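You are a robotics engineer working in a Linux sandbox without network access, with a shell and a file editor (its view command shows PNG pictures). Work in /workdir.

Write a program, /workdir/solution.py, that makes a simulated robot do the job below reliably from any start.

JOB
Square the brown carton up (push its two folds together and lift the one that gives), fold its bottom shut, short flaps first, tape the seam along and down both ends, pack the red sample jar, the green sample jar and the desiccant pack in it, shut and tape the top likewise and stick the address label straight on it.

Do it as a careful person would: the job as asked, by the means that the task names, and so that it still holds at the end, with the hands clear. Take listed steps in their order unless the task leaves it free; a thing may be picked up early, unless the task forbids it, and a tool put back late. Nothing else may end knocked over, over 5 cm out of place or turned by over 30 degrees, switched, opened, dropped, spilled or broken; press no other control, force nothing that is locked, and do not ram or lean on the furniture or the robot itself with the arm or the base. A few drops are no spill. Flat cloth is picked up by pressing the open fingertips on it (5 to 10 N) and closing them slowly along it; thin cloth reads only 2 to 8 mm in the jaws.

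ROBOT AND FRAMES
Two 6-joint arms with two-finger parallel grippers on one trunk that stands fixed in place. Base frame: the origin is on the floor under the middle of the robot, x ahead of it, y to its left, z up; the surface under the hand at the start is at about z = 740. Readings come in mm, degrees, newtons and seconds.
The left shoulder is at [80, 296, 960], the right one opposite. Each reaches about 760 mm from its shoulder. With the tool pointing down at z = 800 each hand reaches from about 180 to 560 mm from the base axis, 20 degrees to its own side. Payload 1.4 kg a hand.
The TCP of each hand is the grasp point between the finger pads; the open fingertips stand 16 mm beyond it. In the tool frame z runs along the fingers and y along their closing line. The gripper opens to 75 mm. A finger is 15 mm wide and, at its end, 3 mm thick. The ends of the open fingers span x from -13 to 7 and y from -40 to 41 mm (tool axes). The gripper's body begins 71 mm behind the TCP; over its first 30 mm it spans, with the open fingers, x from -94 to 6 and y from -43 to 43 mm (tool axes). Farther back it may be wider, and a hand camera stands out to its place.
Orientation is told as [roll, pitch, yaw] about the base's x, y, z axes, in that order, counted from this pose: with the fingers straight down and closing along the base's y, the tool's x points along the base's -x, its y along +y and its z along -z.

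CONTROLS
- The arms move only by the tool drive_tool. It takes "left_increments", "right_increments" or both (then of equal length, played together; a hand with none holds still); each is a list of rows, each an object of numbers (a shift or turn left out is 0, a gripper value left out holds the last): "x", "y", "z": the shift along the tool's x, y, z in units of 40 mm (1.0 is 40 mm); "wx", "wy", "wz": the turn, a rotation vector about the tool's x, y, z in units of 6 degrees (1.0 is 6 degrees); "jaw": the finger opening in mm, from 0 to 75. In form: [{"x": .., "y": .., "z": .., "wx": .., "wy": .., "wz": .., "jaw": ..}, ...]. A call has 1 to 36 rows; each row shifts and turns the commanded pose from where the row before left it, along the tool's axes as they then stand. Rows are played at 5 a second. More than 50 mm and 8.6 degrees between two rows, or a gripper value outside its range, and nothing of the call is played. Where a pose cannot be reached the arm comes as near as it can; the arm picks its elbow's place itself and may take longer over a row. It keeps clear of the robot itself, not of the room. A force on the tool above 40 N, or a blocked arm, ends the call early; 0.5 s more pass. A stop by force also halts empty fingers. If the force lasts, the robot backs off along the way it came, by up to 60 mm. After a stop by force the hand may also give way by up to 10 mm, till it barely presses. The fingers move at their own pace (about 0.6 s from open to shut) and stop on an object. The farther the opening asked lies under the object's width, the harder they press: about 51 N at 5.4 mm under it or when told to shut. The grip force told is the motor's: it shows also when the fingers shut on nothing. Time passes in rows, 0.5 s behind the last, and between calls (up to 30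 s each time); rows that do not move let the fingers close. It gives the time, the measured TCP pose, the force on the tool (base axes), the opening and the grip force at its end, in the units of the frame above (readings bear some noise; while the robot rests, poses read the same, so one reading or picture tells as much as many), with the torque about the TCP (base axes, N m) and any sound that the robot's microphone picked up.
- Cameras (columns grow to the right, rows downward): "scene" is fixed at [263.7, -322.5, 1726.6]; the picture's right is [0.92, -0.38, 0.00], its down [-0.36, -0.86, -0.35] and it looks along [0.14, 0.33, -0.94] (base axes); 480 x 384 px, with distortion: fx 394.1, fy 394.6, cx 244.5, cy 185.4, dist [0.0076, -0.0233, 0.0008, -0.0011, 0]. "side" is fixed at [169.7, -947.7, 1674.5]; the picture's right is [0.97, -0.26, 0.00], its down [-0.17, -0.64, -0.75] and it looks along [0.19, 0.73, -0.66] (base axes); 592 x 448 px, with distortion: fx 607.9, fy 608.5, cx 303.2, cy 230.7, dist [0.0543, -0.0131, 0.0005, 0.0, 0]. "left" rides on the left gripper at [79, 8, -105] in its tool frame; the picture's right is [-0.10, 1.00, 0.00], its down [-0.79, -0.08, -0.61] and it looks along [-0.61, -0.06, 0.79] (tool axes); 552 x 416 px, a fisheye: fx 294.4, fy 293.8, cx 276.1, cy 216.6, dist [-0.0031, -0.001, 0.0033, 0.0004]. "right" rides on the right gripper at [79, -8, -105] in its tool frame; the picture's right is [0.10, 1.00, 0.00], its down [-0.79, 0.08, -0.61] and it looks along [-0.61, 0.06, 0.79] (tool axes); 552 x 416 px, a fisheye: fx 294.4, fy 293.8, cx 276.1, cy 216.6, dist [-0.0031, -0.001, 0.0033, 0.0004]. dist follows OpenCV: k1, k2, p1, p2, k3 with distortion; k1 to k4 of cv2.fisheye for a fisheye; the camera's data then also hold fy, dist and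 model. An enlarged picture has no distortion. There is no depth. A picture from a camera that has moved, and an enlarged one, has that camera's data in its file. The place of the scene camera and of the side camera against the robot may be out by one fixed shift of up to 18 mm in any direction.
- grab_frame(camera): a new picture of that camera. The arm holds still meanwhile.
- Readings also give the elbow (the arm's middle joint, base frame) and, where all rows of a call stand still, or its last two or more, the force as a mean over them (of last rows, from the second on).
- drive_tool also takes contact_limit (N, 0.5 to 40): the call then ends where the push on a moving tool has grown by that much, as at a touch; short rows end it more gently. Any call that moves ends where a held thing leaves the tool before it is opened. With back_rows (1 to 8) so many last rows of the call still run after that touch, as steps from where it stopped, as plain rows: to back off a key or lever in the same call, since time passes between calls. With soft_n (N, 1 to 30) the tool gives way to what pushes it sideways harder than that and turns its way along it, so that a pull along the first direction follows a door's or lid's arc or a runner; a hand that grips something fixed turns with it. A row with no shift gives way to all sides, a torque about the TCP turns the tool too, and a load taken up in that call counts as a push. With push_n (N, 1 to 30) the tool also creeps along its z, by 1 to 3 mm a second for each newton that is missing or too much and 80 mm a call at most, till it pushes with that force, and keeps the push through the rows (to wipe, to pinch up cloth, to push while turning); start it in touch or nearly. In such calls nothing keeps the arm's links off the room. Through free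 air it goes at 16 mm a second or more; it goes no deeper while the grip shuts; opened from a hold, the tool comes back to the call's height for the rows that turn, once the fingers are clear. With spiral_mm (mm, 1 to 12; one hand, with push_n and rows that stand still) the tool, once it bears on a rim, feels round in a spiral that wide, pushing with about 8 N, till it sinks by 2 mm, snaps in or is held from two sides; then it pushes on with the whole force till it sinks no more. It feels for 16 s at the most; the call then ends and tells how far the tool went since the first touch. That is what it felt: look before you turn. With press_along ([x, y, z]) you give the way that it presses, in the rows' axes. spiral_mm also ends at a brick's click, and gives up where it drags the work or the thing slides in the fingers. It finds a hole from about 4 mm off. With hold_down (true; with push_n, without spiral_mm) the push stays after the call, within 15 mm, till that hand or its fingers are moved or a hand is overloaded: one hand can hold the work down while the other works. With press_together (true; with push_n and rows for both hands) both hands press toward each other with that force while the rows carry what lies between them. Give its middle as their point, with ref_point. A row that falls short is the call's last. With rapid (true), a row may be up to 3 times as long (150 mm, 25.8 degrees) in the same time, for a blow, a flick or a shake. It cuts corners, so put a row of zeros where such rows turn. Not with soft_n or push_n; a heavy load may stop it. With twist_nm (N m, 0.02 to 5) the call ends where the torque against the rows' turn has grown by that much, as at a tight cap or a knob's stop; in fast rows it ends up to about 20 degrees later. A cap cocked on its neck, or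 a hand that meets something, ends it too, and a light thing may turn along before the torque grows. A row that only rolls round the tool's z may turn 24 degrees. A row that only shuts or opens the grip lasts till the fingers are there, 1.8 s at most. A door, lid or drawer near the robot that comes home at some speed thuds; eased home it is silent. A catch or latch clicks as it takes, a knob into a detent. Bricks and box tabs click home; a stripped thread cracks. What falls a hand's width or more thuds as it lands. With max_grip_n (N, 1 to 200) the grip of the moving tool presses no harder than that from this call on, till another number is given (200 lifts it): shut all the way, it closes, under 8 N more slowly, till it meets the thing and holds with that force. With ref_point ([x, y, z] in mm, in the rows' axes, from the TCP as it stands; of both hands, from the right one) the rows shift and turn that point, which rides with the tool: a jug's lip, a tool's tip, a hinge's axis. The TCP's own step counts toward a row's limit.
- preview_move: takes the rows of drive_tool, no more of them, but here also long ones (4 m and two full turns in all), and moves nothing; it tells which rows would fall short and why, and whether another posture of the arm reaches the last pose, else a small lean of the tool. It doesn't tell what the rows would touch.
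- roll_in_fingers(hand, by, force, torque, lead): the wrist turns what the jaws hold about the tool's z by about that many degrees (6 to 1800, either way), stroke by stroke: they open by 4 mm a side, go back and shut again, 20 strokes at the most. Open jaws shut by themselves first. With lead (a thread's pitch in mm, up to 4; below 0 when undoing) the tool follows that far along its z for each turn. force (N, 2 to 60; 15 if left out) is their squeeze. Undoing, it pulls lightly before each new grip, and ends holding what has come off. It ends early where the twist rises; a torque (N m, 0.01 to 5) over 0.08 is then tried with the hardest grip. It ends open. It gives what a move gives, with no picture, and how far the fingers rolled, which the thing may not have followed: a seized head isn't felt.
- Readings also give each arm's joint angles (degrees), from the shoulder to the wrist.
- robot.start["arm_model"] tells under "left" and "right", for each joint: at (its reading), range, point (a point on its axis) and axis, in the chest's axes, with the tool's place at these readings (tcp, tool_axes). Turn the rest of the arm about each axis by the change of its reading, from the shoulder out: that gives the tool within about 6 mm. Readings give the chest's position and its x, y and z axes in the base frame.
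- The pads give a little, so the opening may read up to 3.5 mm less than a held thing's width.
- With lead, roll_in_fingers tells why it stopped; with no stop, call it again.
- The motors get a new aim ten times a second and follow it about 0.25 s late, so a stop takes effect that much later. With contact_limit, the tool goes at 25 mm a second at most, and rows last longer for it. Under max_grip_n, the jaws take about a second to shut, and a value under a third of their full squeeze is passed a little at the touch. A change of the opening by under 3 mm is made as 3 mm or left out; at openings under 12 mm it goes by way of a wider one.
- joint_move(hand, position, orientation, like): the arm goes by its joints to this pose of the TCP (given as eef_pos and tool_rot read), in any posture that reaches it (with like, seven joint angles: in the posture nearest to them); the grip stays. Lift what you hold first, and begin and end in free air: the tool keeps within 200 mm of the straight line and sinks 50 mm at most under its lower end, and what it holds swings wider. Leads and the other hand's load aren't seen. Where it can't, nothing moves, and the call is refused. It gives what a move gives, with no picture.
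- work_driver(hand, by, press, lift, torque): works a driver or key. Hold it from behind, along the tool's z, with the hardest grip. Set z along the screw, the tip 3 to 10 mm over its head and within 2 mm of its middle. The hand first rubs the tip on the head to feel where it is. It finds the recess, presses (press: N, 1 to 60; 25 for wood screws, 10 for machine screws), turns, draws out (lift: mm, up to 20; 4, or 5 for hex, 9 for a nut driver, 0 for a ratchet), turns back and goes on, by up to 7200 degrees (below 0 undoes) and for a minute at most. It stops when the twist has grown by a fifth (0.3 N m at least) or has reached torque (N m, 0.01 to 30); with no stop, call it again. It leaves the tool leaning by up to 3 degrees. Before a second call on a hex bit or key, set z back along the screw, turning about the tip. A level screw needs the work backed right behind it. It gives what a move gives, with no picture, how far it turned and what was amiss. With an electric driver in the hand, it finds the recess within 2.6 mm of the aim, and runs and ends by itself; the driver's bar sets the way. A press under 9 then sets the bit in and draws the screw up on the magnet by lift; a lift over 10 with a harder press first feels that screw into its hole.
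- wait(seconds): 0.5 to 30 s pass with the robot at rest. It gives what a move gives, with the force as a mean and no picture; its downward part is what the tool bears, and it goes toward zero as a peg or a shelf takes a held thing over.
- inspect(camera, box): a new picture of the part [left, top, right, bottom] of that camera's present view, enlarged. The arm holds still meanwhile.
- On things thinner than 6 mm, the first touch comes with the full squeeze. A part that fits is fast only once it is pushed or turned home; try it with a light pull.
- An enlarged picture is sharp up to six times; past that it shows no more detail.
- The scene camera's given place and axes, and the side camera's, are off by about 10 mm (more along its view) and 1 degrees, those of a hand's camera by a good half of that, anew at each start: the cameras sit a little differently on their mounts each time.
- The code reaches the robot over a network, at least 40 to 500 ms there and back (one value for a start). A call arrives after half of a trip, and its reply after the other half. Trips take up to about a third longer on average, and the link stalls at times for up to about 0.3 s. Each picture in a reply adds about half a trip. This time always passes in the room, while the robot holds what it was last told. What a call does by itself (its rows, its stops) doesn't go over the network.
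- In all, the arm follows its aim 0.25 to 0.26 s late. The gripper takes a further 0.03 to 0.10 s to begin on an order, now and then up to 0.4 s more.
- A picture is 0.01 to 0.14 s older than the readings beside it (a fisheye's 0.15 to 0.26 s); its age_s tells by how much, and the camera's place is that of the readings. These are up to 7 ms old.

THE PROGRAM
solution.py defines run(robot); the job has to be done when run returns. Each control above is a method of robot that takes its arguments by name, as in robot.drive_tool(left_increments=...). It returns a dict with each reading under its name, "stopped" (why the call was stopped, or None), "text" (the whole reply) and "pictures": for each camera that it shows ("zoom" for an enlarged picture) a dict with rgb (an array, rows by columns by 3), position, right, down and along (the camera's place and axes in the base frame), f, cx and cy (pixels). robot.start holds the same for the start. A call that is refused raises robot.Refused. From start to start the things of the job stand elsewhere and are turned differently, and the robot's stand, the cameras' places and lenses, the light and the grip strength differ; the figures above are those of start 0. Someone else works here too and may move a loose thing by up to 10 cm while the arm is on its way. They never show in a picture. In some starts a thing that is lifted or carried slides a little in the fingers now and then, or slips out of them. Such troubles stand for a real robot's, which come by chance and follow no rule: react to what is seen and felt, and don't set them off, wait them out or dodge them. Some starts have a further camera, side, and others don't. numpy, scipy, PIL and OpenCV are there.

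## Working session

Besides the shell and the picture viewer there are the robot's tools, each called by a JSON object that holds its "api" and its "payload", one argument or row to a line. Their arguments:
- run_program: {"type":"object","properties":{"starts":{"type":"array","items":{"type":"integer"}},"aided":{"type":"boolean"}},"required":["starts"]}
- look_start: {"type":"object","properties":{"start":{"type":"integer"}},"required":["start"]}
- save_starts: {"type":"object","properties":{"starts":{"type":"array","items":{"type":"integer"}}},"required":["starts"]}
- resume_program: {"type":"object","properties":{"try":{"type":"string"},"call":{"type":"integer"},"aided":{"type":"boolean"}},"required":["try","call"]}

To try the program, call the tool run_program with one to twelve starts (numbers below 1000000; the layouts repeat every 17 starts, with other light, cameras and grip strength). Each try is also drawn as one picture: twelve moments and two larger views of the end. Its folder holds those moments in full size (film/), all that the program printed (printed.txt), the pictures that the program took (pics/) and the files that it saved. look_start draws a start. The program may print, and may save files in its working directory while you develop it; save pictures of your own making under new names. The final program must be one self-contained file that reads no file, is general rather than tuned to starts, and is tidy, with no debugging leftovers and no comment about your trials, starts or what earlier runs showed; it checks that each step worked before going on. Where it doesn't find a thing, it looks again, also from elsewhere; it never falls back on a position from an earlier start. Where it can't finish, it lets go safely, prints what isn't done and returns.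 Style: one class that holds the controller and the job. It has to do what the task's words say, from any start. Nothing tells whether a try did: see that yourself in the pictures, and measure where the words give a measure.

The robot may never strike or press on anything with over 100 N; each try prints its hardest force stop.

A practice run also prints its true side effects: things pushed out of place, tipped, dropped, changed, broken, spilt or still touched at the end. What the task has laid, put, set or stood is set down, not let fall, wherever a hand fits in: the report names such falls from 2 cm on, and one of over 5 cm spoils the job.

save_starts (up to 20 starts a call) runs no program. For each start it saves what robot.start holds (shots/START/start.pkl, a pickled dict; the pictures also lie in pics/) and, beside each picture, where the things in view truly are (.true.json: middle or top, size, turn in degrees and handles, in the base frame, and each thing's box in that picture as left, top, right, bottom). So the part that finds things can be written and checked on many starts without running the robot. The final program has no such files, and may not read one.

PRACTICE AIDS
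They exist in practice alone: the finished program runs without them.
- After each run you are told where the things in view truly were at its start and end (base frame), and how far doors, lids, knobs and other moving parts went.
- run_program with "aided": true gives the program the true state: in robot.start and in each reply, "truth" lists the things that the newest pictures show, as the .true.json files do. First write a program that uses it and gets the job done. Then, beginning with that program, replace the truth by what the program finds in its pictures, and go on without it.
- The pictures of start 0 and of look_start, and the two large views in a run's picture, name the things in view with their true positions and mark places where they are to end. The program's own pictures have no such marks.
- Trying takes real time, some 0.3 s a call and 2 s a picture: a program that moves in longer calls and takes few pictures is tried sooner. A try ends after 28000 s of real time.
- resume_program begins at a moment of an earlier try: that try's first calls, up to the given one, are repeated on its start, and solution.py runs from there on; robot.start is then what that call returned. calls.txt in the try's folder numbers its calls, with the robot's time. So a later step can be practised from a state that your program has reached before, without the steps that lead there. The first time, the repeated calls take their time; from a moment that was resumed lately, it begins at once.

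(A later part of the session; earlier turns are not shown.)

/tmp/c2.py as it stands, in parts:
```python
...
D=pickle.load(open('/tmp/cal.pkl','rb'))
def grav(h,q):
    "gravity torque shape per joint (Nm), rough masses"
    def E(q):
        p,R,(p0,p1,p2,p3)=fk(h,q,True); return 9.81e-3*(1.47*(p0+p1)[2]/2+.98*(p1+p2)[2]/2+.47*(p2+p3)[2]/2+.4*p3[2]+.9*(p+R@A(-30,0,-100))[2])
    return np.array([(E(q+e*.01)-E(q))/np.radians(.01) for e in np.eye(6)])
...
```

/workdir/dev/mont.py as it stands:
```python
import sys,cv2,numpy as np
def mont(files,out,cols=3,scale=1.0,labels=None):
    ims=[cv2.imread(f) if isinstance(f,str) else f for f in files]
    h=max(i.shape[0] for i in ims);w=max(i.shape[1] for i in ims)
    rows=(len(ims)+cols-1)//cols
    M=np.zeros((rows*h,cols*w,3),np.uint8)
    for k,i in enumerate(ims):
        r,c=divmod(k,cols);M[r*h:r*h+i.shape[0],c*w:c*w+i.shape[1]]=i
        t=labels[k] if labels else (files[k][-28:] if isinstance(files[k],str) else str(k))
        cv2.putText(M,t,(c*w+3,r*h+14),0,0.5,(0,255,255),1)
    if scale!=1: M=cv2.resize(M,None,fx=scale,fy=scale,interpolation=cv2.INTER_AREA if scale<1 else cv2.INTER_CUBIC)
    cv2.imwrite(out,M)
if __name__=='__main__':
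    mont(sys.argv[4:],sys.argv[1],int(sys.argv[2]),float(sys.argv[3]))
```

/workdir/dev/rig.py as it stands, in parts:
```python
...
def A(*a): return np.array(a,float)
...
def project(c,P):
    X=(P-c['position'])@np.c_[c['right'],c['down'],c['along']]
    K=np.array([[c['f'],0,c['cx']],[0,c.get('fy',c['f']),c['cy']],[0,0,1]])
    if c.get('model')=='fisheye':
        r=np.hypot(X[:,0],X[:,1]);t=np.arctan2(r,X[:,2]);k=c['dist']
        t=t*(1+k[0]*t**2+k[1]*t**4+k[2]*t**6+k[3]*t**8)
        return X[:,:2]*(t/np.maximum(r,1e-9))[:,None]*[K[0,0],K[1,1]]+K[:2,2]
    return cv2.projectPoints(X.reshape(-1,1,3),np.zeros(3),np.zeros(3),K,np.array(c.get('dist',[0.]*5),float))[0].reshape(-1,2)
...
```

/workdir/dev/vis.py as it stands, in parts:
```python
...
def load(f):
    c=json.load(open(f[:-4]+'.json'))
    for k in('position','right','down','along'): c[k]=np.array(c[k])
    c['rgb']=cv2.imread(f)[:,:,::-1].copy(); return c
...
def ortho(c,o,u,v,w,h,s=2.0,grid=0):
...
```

```bash
cd /workdir
cat dev/ov.py | head -30; cat > /tmp/lay.py <<'E'
import sys,glob,json; sys.path.insert(0,'/workdir/dev')
from see import *
from vis import *
from mont import mont
ims=[]; L={}
for s in range(17):
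    tr={}
    for f in glob.glob(f'/workdir/shots/{s}/pics/*.true.json'):
        for t in json.load(open(f))['things']: tr[t['name']]=t
    L[s]=tr; c=load(f'/workdir/shots/{s}/pics/000_scene.png'); S=.4
    im=ortho(c,(0,0,745),(0,-1,0),(1,0,0),(-480,680),(130,880),S); px=lambda p:(int((480-p[1])*S),int((880-p[0])*S))
    def rect(c,a,w,h,col): cv2.polylines(im,[np.array([px(A(*c[:2],0)+Rz(a)@A(i*w/2,j*h/2,0)) for i,j in((1,1),(1,-1),(-1,-1),(-1,1))])],True,col,1)
    for n,t in tr.items():
        if n=='brown carton inside': o=A(*t['top'])+Rz(t['yaw'])@A(80,45,0); rect(o,t['yaw'],390,261,(0,255,255)); cv2.circle(im,px(t['top']),2,(0,255,255))
        elif 'carton' not in n: rect(t['centre'],t['yaw'],*t['size'][:2],(0,0,255) if 'red' in n else (0,255,0) if 'green' in n else (255,255,255))
    rect((450,-150),0,261,390,(255,0,255)); ims.append(im)
pickle.dump(L,open('/workdir/dev/layouts.pkl','wb')); mont(ims,'/tmp/m.png',4,1)
E
python3 /tmp/lay.py
```

```text
"overlay truth panels on a picture: ov.py run n pic"
import sys,pickle; sys.path.insert(0,'/workdir/dev')
from vis import *; from rig import *
def panels(truth):
    o={}
    for t in truth:
        if 'pivot' in t:
            p,c,a=A(*t['pivot']),A(*t['centre']),A(*t['axis']); d=c-p; s=d@a; p=p+a*s; d=d-a*s; n=t['name']
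            hl=(50.5 if 'back' in n else 47) if 'wall' in n else (115 if 'front' in n or 'back' in n else 79)
            o[n[13:]]=np.array([p-a*hl,p+a*hl,p+a*hl+2*d,p-a*hl+2*d])
    return o
def draw(c,Ps,col=(0,255,0),s=2,im=None):
    if im is None: im=cv2.resize(c['rgb'][:,:,::-1],None,fx=s,fy=s,interpolation=cv2.INTER_CUBIC)
    for P in Ps:
        L=np.concatenate([np.linspace(a,b,12) for a,b in zip(P,np.roll(P,-1,0))]); u=(project(c,L)+.5)*s-.5
        cv2.polylines(im,[np.round(u).astype(np.int32)],True,col,1)
    return im
if __name__=='__main__':
    import glob
    d=glob.glob(f'/workdir/runs/{sys.argv[1]}*')[0]; st=pickle.load(open(f'{d}/st{sys.argv[2]}.pkl','rb')); c=load(glob.glob(f'{d}/pics/{sys.argv[3]}*.png')[0])
    im=draw(c,panels(st['truth']).values())
    for h in H:
        p,R=A(*st[h+'_eef_pos']),rpy2R(st[h+'_tool_rot']); w=st[h+'_grip_width']/2
        for y in(w,-w): draw(c,[p+np.array([(2,y,16),(-8,y,16),(-33,y,-8),(-57,y,-27),(0,y,-40)])@R.T],(255,0,255),im=im)
        print(h,p,w)
    cv2.imwrite('/tmp/m.png',im)
```

View /tmp/m.png

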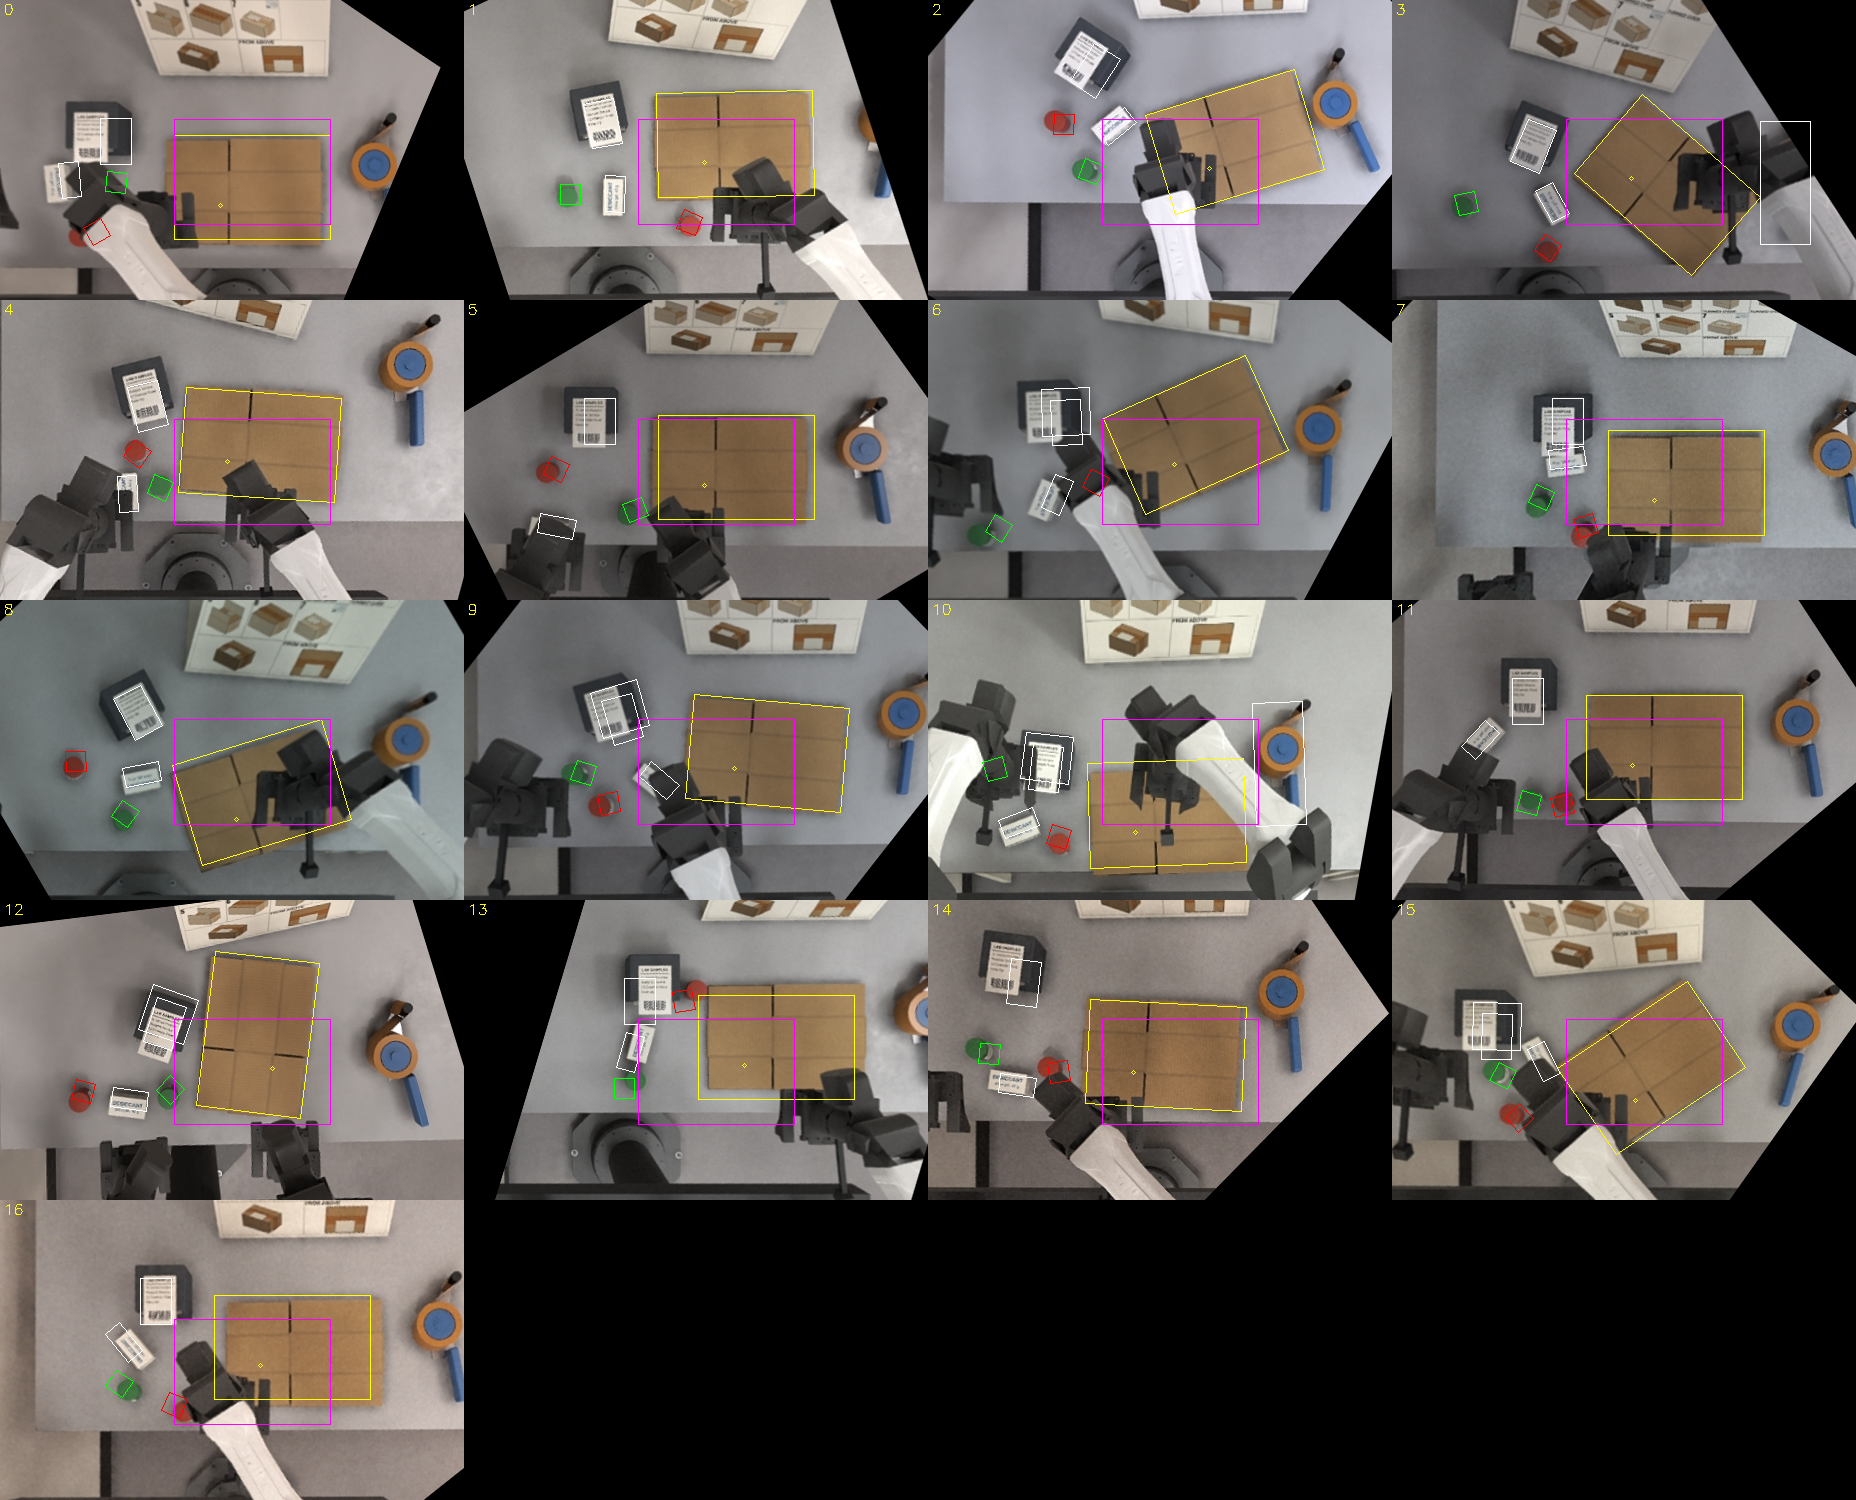

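```bash
cd /workdir; cat > /tmp/c3.py <<'E'
exec(open('/tmp/c2.py').read().split('for key,L')[0])
for key,L in D.items():
    h=key[1]; Q=np.array([d['q'] for d in L]); Qc=np.array([d['qc'] for d in L]); G=np.array([grav(h,d['q']) for d in L]); E=(Q-Qc)[1:]; S=np.sign(np.diff(Qc,axis=0)); G=G[1:]
    o=[]
    for j in range(6):
        X=np.c_[np.ones(15),S[:,j],G[:,j]]; b=np.linalg.lstsq(X.T@X+np.diag([0,0,.01]),X.T@E[:,j],rcond=None)[0]; o.append(f'[{b[0]:.2f} {b[1]:.2f} {b[2]:.2f} |{np.std(E[:,j]-X@b):.2f}]')
    print(key,*o,'mm',np.round(np.mean([np.linalg.norm(fk(h,d['q'])[0]-fk(h,d['qc'])[0]) for d in L]),1))
print(np.c_[E,S,G].round(1))
E
python3 /tmp/c3.py
```

```text
(0, 'left') [-0.10 -0.12 0.00 |0.12] [-0.29 -0.64 -0.03 |0.35] [0.13 -0.33 -0.02 |0.38] [0.01 -0.32 0.43 |0.29] [-0.13 -0.22 -0.53 |0.13] [-0.04 -0.20 -1.28 |0.17] mm 4.1
(0, 'right') [0.08 -0.24 0.00 |0.10] [0.19 -0.44 0.03 |0.25] [-2.08 -0.59 -0.42 |0.21] [-0.26 -0.37 -0.03 |0.20] [0.02 -0.43 -0.12 |0.09] [0.02 -0.24 -2.41 |0.12] mm 2.6
(3, 'left') [0.05 -0.13 0.00 |0.11] [0.39 -0.75 0.05 |0.14] [1.82 -0.62 0.27 |0.33] [-0.33 -0.39 -0.36 |0.33] [0.07 -0.29 -0.27 |0.13] [0.10 -0.32 0.62 |0.20] mm 3.7
(3, 'right') [-0.11 -0.17 0.00 |0.10] [0.00 -0.49 0.01 |0.15] [-0.21 -0.45 -0.03 |0.14] [0.15 -0.17 -0.31 |0.26] [-0.09 -0.43 -0.06 |0.13] [-0.12 -0.15 -2.98 |0.14] mm 2.2
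(8, 'left') [-0.14 -0.17 0.00 |0.18] [-0.03 -0.70 -0.01 |0.25] [2.20 -0.46 0.37 |0.44] [-0.09 -0.28 -0.24 |0.40] [-0.07 -0.51 -0.07 |0.16] [-0.10 -0.23 0.20 |0.18] mm 4.3
(8, 'right') [0.01 -0.19 0.00 |0.12] [0.31 -0.43 0.04 |0.21] [0.69 -0.36 0.13 |0.28] [0.01 -0.10 -0.29 |0.35] [-0.00 -0.32 -0.43 |0.13] [0.12 -0.27 1.44 |0.19] mm 3.2
[[ -0.2  -0.3   0.2   0.4  -0.5   0.4   1.    1.   -1.   -1.    1.   -1.    0.   -6.3  -4.5  -0.    0.5  -0. ]
 [  0.2  -0.5   0.5  -0.2   0.1   0.4  -1.    1.   -1.    1.   -1.   -1.    0.   -7.5  -4.7   0.3   0.5   0. ]
 [  0.2   0.3   0.6  -0.2   0.6   0.2  -1.   -1.   -1.    1.   -1.    1.    0.   -7.1  -5.3   0.1  -0.5   0. ]
 [  0.3   0.2  -0.2  -0.9  -0.3   0.7  -1.   -1.    1.   -1.    1.   -1.    0.   -1.2  -5.8  -0.3  -0.4   0.1]
 [ -0.   -0.2   0.6   0.3  -0.2   0.5   1.    1.   -1.   -1.    1.   -1.    0.   -5.6  -5.5  -0.1   0.1  -0. ]
 [ -0.2  -0.3   0.2  -0.   -0.4   0.2   1.    1.   -1.    1.    1.   -1.    0.   -7.2  -5.9  -0.5   0.3  -0. ]
 [  0.3  -0.4  -0.4   0.4   0.4  -0.2  -1.    1.    1.   -1.   -1.    1.    0.   -8.1  -5.5  -0.1   0.2  -0. ]
 [  0.    0.8  -0.8   0.3   0.1  -0.3  -1.   -1.    1.   -1.   -1.    1.    0.   -3.5  -5.9  -0.4  -0.    0. ]
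 [  0.1  -0.3  -0.1   0.4  -0.1   0.1   1.    1.    1.   -1.    1.    1.    0.   -4.   -6.   -0.6  -0.1   0. ]
 [  0.1  -0.6   0.2   0.1   0.3   0.5  -1.    1.   -1.    1.   -1.   -1.    0.  -10.8  -5.4   0.2  -0.3  -0. ]
 [ -0.2   0.7  -0.5   0.5  -0.6   0.2   1.   -1.    1.   -1.    1.   -1.    0.   -6.3  -5.4  -0.    0.3  -0. ]
 [ -0.3   0.8  -0.2  -0.1  -0.7  -0.4   1.   -1.   -1.    1.    1.    1.    0.   -5.5  -5.5   0.1   0.5   0. ]
 [  0.3  -0.4   0.8  -0.4   0.5   0.2  -1.    1.   -1.   -1.   -1.    1.    0.   -7.4  -5.2   0.3  -0.1   0. ]
 [ -0.4   0.3  -0.2   0.4   0.5  -0.3   1.   -1.    1.   -1.   -1.    1.    0.   -5.4  -5.5  -0.1  -0.3   0.1]
 [ -0.2  -0.9   0.8  -0.4  -0.2  -0.3   1.    1.   -1.    1.    1.    1.    0.  -10.   -5.    0.4  -0.4   0. ]]
```

```bash
cd /workdir/runs; for r in 021 023 025 028; do echo "== $r"; tail -n +2 ${r}_start0/solution.py; cut -c1-170 ${r}_start0/log.txt | grep -v "^#.* t=" | head -24; done
```

```text
== 021
from rig import *
def cs(a): return np.cos(np.radians(a)),np.sin(np.radians(a))
def run(robot):
    g=Rig(robot)
    c=T(g,'brown carton')['centre']; x=c[0]-15; yl=c[1]+115; yr=c[1]-275; yh=c[1]-115
    RL=Ry(-25)@Rx(-35)@D0; RR=D0
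    g.move(right=tp('right',[x,yr-20,775],RR),left=tp('left',[x,yl+18,780],RL),jaw=0)
    g.move(right=tp('right',[x,yr-20,732],RR),left=tp('left',[x,yl+18,738],RL),step=6,hold=1)
    zl=tip(g,'left')[2]; zr=tip(g,'right')[2]
    def go(F,P,R,RL=RL,Fz=0,**k):
        g.move(right=tp('right',P,R,[0,F,-Fz]),left=tp('left',[x,yl+3,zl],RL,[0,-F,-3]),**k)
        g.pic('scene'); log(F,tip(g,'left'),g.force('left'),tip(g,'right'),g.force('right')); angs(g)
    go(3,[x,yr-3,zr+2],RR,step=6)
    go(16,[x,yr-3,zr+6],RR,step=10)
    go(18,[x,yr-3,zr+18],RR,step=4)
    RL2=Ry(-30)@Rx(-52)@D0
    for a,F in ((15,15),(30,8),(50,4),(70,3),(90,3),(105,3),(120,3)):
        c_,s_=cs(a); go(F,[x,yh-158*c_-5*s_,zr+150*s_],Rx(min(a/3,35))@D0,RL if a<40 else RL2,Fz=F*.3*s_,step=12)
    g.zoomat('scene',[x,-70,800],250)
    for a in (100,70,50):
        c_,s_=cs(a); go(0,[x,yh-158*c_-5*s_,zr+150*s_],Rx(25)@D0,RL2,step=12)
    g.move(right=[(g.cmd['right'][0]+A(0,-30,80),None),tp('right',[x,-200,950],Rx(10)@D0)],left=[(g.cmd['left'][0]+A(0,10,30),None),(g.cmd['left'][0]+A(0,80,160),None)])
    g.zoomat('side',[x,-70,800],250); angs(g)
3 [390.5  46.5 745.8] [-1.3  3.3  2.4] [ 399. -347.  739.] [ 0.3 -3.7 -0.8]
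#4  rw=2 lw=2 bw=178 lbf=0 rbf=0 fbf=0 bbf=0 ltf=0 rtf=0 ([412.0, -69.0, 742.0], -90.0, 0)
16 [389.6  43.  747.8] [-2.6 15.4  3.6] [ 397.4 -341.7  740.3] [  1.  -14.7  -1.6]
#6  rw=2 lw=2 bw=178 lbf=0 rbf=0 fbf=0 bbf=0 ltf=0 rtf=0 ([411.0, -69.0, 742.0], -90.0, 0)
18 [389.6  42.4 748.2] [-1.4 17.7  3.1] [ 398.4 -340.1  751.7] [  0.7 -16.1  -2. ]
#8  rw=6 lw=6 bw=173 lbf=0 rbf=0 fbf=0 bbf=0 ltf=0 rtf=0 ([412.0, -69.0, 742.0], -90.0, 0)
15 [389.7  43.4 747.6] [-1.5 14.6  4. ] [ 398.7 -337.   772.2] [  1.9 -12.7   0. ]
#10  rw=13 lw=13 bw=166 lbf=0 rbf=0 fbf=0 bbf=0 ltf=0 rtf=0 ([411.0, -69.0, 742.0], -90.0, 0)
8 [390.1  45.2 746.8] [-1.2  6.9  1.6] [ 392.4 -328.2  807. ] [ 4.9 -8.1 -0.8]
#12  rw=27 lw=27 bw=152 lbf=0 rbf=0 fbf=0 bbf=0 ltf=0 rtf=0 btf=0 ([408.0, -69.0, 742.0], -90.0, 0)
4 [390.   48.1 747.4] [-1.4  5.   6. ] [ 393.6 -298.3  849.1] [ 3.2 -5.1  0.6]
#14  rw=46 lw=46 bw=134 lbf=0 rbf=0 fbf=0 bbf=0 ltf=0 rtf=0 btf=0 ([406.0, -68.0, 744.0], -90.0, 1)
3 [390.   48.3 747.4] [-1.3  3.1  4.8] [ 393.6 -244.5  875.7] [-0.3 -2.4  0.7]
#16  rw=68 lw=68 bw=111 lbf=0 rbf=0 fbf=0 bbf=0 ltf=0 rtf=0 btf=0 ([406.0, -69.0, 744.0], -90.0, 1)
3 [390.   48.3 747.4] [-0.3  3.   6.1] [ 396.5 -189.9  884.4] [ 4.6 -3.6  0.5]
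#18  rw=82 lw=82 bw=97 lbf=0 rbf=0 fbf=0 bbf=0 ltf=0 rtf=0 btf=0 ([407.0, -69.0, 758.0], -89.0, 5)
3 [390.   48.3 747.3] [-1.7  3.6  5.8] [ 398.3 -148.   884.7] [ 1.1 -2.3  1.6]
#20  rw=103 lw=103 bw=76 lbf=0 rbf=0 fbf=0 bbf=0 ltf=0 rtf=0 ftf=0 ([407.0, -69.0, 762.0], -90.0, 7)
3 [392.6  51.6 747.1] [0.2 5.  3.9] [ 397.  -122.6  873. ] [-1.7 -7.8  3.7]
#22  rw=123 lw=123 bw=56 lbf=0 rbf=0 fbf=0 bbf=0 ltf=0 rtf=0 btf=0 ([398.0, -79.0, 749.0], -96.0, 3)
0 [393.2  52.  746.8] [0.6 2.8 4.3] [ 391.7 -162.   878.7] [-0.2  0.3 -1.6]
#25  rw=101 lw=101 bw=78 lbf=0 rbf=0 fbf=0 bbf=0 ltf=0 rtf=0 btf=0 ([397.0, -70.0, 742.0], -96.0, 0)
0 [393.1  52.  746.7] [-0.4  4.   6.7] [ 394.7 -243.8  878. ] [ 0.3  1.2 -1.5]
#27  rw=69 lw=69 bw=110 lbf=0 rbf=0 fbf=0 bbf=0 ltf=0 rtf=0 btf=0 ([398.0, -69.0, 742.0], -95.0, 0)
== 023
from rig import *
def run(robot):
    g=Rig(robot); g.resume('021_start0',31)
    t=T(g,'brown carton'); hd=t['yaw']+90; C=Rz(hd); o=A(*t['centre'][:2],740)
    W=lambda a,b,z: o+C@A(a,b,z)
    RR=C@Rx(30)@D0; RL=C@Ry(-25)@Rx(-35)@D0; FT=(-3,39,16); RT=(-3,-37.5,16)
    def top(th,Fy,Fz,out=0):
        c,s=cs(th); r=126
        P=tipat(W(-15,-115-r*c-3.4*s-out,3.4+r*s-3.4*c),RR,RT)
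        return bearw('right',P,RR,[(RT,C@A(0,Fy,0)),(FT,(0,0,-Fz))])
    def stop(F,out=0,z=5): return tp('left',W(-15,118+out,z),RL,C@A(0,-F,-2 if F else 0))
    def flap(f,r=58,off=6):
        c,s=cs(f); return tp('left',W(-47-r*c-off*s,115-r*s+off*c,60),aim(hd-70+25*f/90,58,65+20*f/90))
    p=top(59,0,0,25); g.move(right=[(p[0]+A(0,0,60),p[1]),p],left=[stop(0,20,40),stop(0,15,3)],jaw={'right':75},step=15)
    for th,Fy,Fz in((62,2,0),(75,3,1),(88,3,3),(89,2,15)):
        g.move(right=top(th,Fy,Fz),left=stop(Fy),step=8); g.pic('scene'); log(tip(g,'right',RT),g.force('right')); angs(g)
    g.move(left=[stop(0,15,15),stop(0,40,80)]); jgo(g,left=flap(0,off=25)); g.zoomat('side',W(-60,0,80),200); angs(g)
    for f in(30,60,85,105):
        g.move(left=[flap(f-20),flap(f-10),flap(f)],step=8); g.zoomat('scene',W(-60,0,80),200); log(tip(g,'left'),g.force('left')); angs(g)
    g.move(left=[flap(60),flap(0,off=30)]); g.pic('scene'); angs(g)
    g.move(right=top(89,1,0),step=8); g.move(right=(g.cmd['right'][0]+A(0,-30,40),None),step=8); g.zoomat('side',W(-60,0,80),200); angs(g)
[ 366.4 -242.2  853.8] [ 0.7 -3.3  1.1]
#34  rw=60 lw=60 bw=119 lbf=0 rbf=0 fbf=0 bbf=0 ltf=0 rtf=0 ftf=1 btf=0 ([398.0, -67.0, 742.0], -95.0, 0)
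[ 367.2 -221.9  867.7] [-0.5 -8.5  4.1]
#36  rw=68 lw=68 bw=111 lbf=0 rbf=0 fbf=0 bbf=0 ltf=0 rtf=0 btf=0 ([398.0, -67.0, 744.0], -95.0, 1)
[ 371.5 -183.8  875.9] [-1.6 -1.5  3.5]
#38  rw=88 lw=88 bw=91 lbf=0 rbf=0 fbf=0 bbf=0 ltf=0 rtf=0 ftf=1 btf=0 ([399.0, -68.0, 742.0], -95.0, 0)
[ 372.  -185.2  872.7] [-1.5 -1.6 16.7]
#40  rw=88 lw=88 bw=91 lbf=0 rbf=0 fbf=0 bbf=0 ltf=0 rtf=0 ftf=1 btf=0 ([399.0, -68.0, 742.0], -95.0, 0)
#44  rw=88 lw=88 bw=91 lbf=0 rbf=0 fbf=0 bbf=0 ltf=0 rtf=0 ftf=1 btf=0 ([399.0, -68.0, 742.0], -95.0, 0)
[303.2  46.  789.7] [-1.8  5.1  4.6]
#46  rw=88 lw=88 bw=91 lbf=8 rbf=0 fbf=0 bbf=0 ltf=0 rtf=0 ftf=1 btf=0 ([399.0, -68.0, 742.0], -95.0, 0)
[318.   38.9 776. ] [-2.2  8.1  2.3]
#48  rw=88 lw=88 bw=91 lbf=17 rbf=0 fbf=0 bbf=0 ltf=0 rtf=0 ftf=1 btf=0 ([399.0, -68.0, 742.0], -95.0, 0)
[330.8  23.5 771.8] [-5.5  7.8  2.6]
#50  rw=88 lw=88 bw=91 lbf=44 rbf=0 fbf=0 bbf=0 ltf=0 rtf=0 ftf=1 btf=0 ([399.0, -68.0, 742.0], -95.0, 0)
[346.6  18.5 770.8] [-6.2  5.7  3. ]
#52  rw=88 lw=88 bw=91 lbf=56 rbf=0 fbf=0 bbf=0 ltf=0 rtf=0 ftf=1 btf=0 ([404.0, -71.0, 742.0], -97.0, 0)
#54  rw=88 lw=88 bw=91 lbf=26 rbf=0 fbf=0 bbf=0 ltf=0 rtf=0 ftf=1 btf=0 ([404.0, -71.0, 742.0], -97.0, 0)
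#57  rw=83 lw=83 bw=96 lbf=26 rbf=0 fbf=0 bbf=0 ltf=0 rtf=0 ftf=1 btf=0 ([402.0, -68.0, 742.0], -98.0, 0)
== 025
from job import *
def run(robot):
    g=Job(robot); g.resume('023_start0',44); g.world()
    g.lock()
    o,hd=g.lying(); g.mem['obst']['box']=(o+A(0,0,84),Rz(hd),A(131,125,84))
    g.quarter(o+A(0,0,88),A(410,-60,871),hd,118.5,915)
[-56.3 -19.8  47.7]
#47  rw=88 lw=88 bw=91 lbf=19 rbf=0 fbf=0 bbf=0 ltf=0 rtf=0 ftf=1 btf=0 ([399.0, -68.0, 742.0], -95.0, 0)
[-38.9 -47.6  52.2]
#49  rw=88 lw=88 bw=91 lbf=50 rbf=0 fbf=0 bbf=0 ltf=0 rtf=0 ftf=1 btf=0 ([399.0, -68.0, 742.0], -95.0, 0)
[ -6.4 -54.1  47.2]
#51  rw=88 lw=88 bw=91 lbf=76 rbf=0 fbf=0 bbf=0 ltf=0 rtf=0 ftf=1 btf=0 ([402.0, -69.0, 742.0], -96.0, 0)
#54  rw=81 lw=81 bw=98 lbf=37 rbf=0 fbf=-3 bbf=0 ltf=0 rtf=0 ftf=1 btf=0 ([388.0, -87.0, 743.0], -97.0, 2)
#59  rw=71 lw=71 bw=108 lbf=38 rbf=0 fbf=-11 bbf=0 ltf=0 rtf=0 ftf=1 ([394.0, -87.0, 784.0], -88.0, 19)
#61  rw=60 lw=60 bw=119 lbf=17 rbf=0 fbf=-6 bbf=0 ltf=0 rtf=0 btf=0 ([390.0, -74.0, 794.0], -86.0, 26)
#63  rw=73 lw=73 bw=106 lbf=19 rbf=0 fbf=-3 bbf=0 ltf=0 rtf=0 ftf=1 btf=0 ([388.0, 2.0, 743.0], -85.0, 2)
#65  rw=75 lw=75 bw=104 lbf=20 rbf=0 fbf=-3 bbf=0 ltf=0 rtf=0 ftf=1 btf=0 ([388.0, 2.0, 743.0], -85.0, 1)
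#67  rw=65 lw=65 bw=114 lbf=20 rbf=0 bbf=0 ltf=0 rtf=0 ftf=3 btf=0 ([389.0, 6.0, 744.0], -86.0, 3)
{'brown carton': array([389.,   6., 744.]), 'back wall': array([402., -59., 894.]), 'left wall': array([388.,  90., 820.]), 'right wall': array([ 403., -143.,  819.])}
== 028
from job import *
def run(robot):
    g=Job(robot); g.resume('025_start0',54); g.world()
    g.stand(A(420,-120,871))
#61  rw=81 lw=81 bw=98 lbf=37 rbf=0 fbf=-3 bbf=-9 ltf=0 rtf=0 btf=0 ([386.0, -87.0, 756.0], -100.0, 7)
#63  rw=81 lw=81 bw=98 lbf=37 rbf=0 fbf=-3 bbf=-2 ltf=0 btf=0 ([302.0, -83.0, 842.0], -68.0, 50)
#65  rw=81 lw=81 bw=98 lbf=37 rbf=0 fbf=-3 bbf=-4 ltf=0 btf=-1 ([403.0, -206.0, 881.0], -5.0, 91)
#69  rw=81 lw=81 bw=98 lbf=37 rbf=0 fbf=-3 bbf=0 ltf=0 btf=-1 ([410.0, -203.0, 871.0], -4.0, 90)
(array([ 427.5, -123. ,  871. ]), array([[-1. ,  0.1,  0. ],
       [ 0.1,  1. ,  0. ],
       [ 0. ,  0. , -1. ]]))
```

```bash
cd /workdir; cat > /tmp/v.py <<'E'
import sys; sys.path.insert(0,'/workdir/dev')
from see import *
from vis import ortho
from mont import mont
ims=[]
for s in(0,3,8):
    t0,o=pickle.load(open(f'/workdir/runs/043_start{s}/cal.pkl','rb')); L=pickle.load(open('dev/layouts.pkl','rb'))[s]
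    gun=[t for d in o for t in d['truth'] if t['name']=='blue tape gun'][0]
    for P,hf in((gun['centre'],190),(L['address label']['centre'],110),(L['red sample jar']['centre'],50),(L['green sample jar']['centre'],50),(L['desiccant pack']['centre'],70)):
        best=[]
        for d in o[2:-1]:
            c=d['pic']; u=project(c,np.array([P],float))[0]; r=np.linalg.norm(P-c['position']); w=hf*294/r
            if (np.array(P)-c['position'])@c['along']>0 and w<u[0]<552-w and w*.7<u[1]<416-w and not(90<u[0]<460 and u[1]>190): best.append((w,u,c))
        if not best: ims.append(np.zeros((300,300,3),np.uint8)); continue
        w,u,c=max(best,key=lambda b:b[0]); ims.append(cv2.resize(cv2.getRectSubPix(c['rgb'][:,:,::-1].copy(),(int(2.4*w),)*2,tuple(u)),(300,300),interpolation=cv2.INTER_CUBIC))
mont(ims,'/tmp/m.png',5,1)
E
python3 /tmp/v.py
```

```text
(no output)
```

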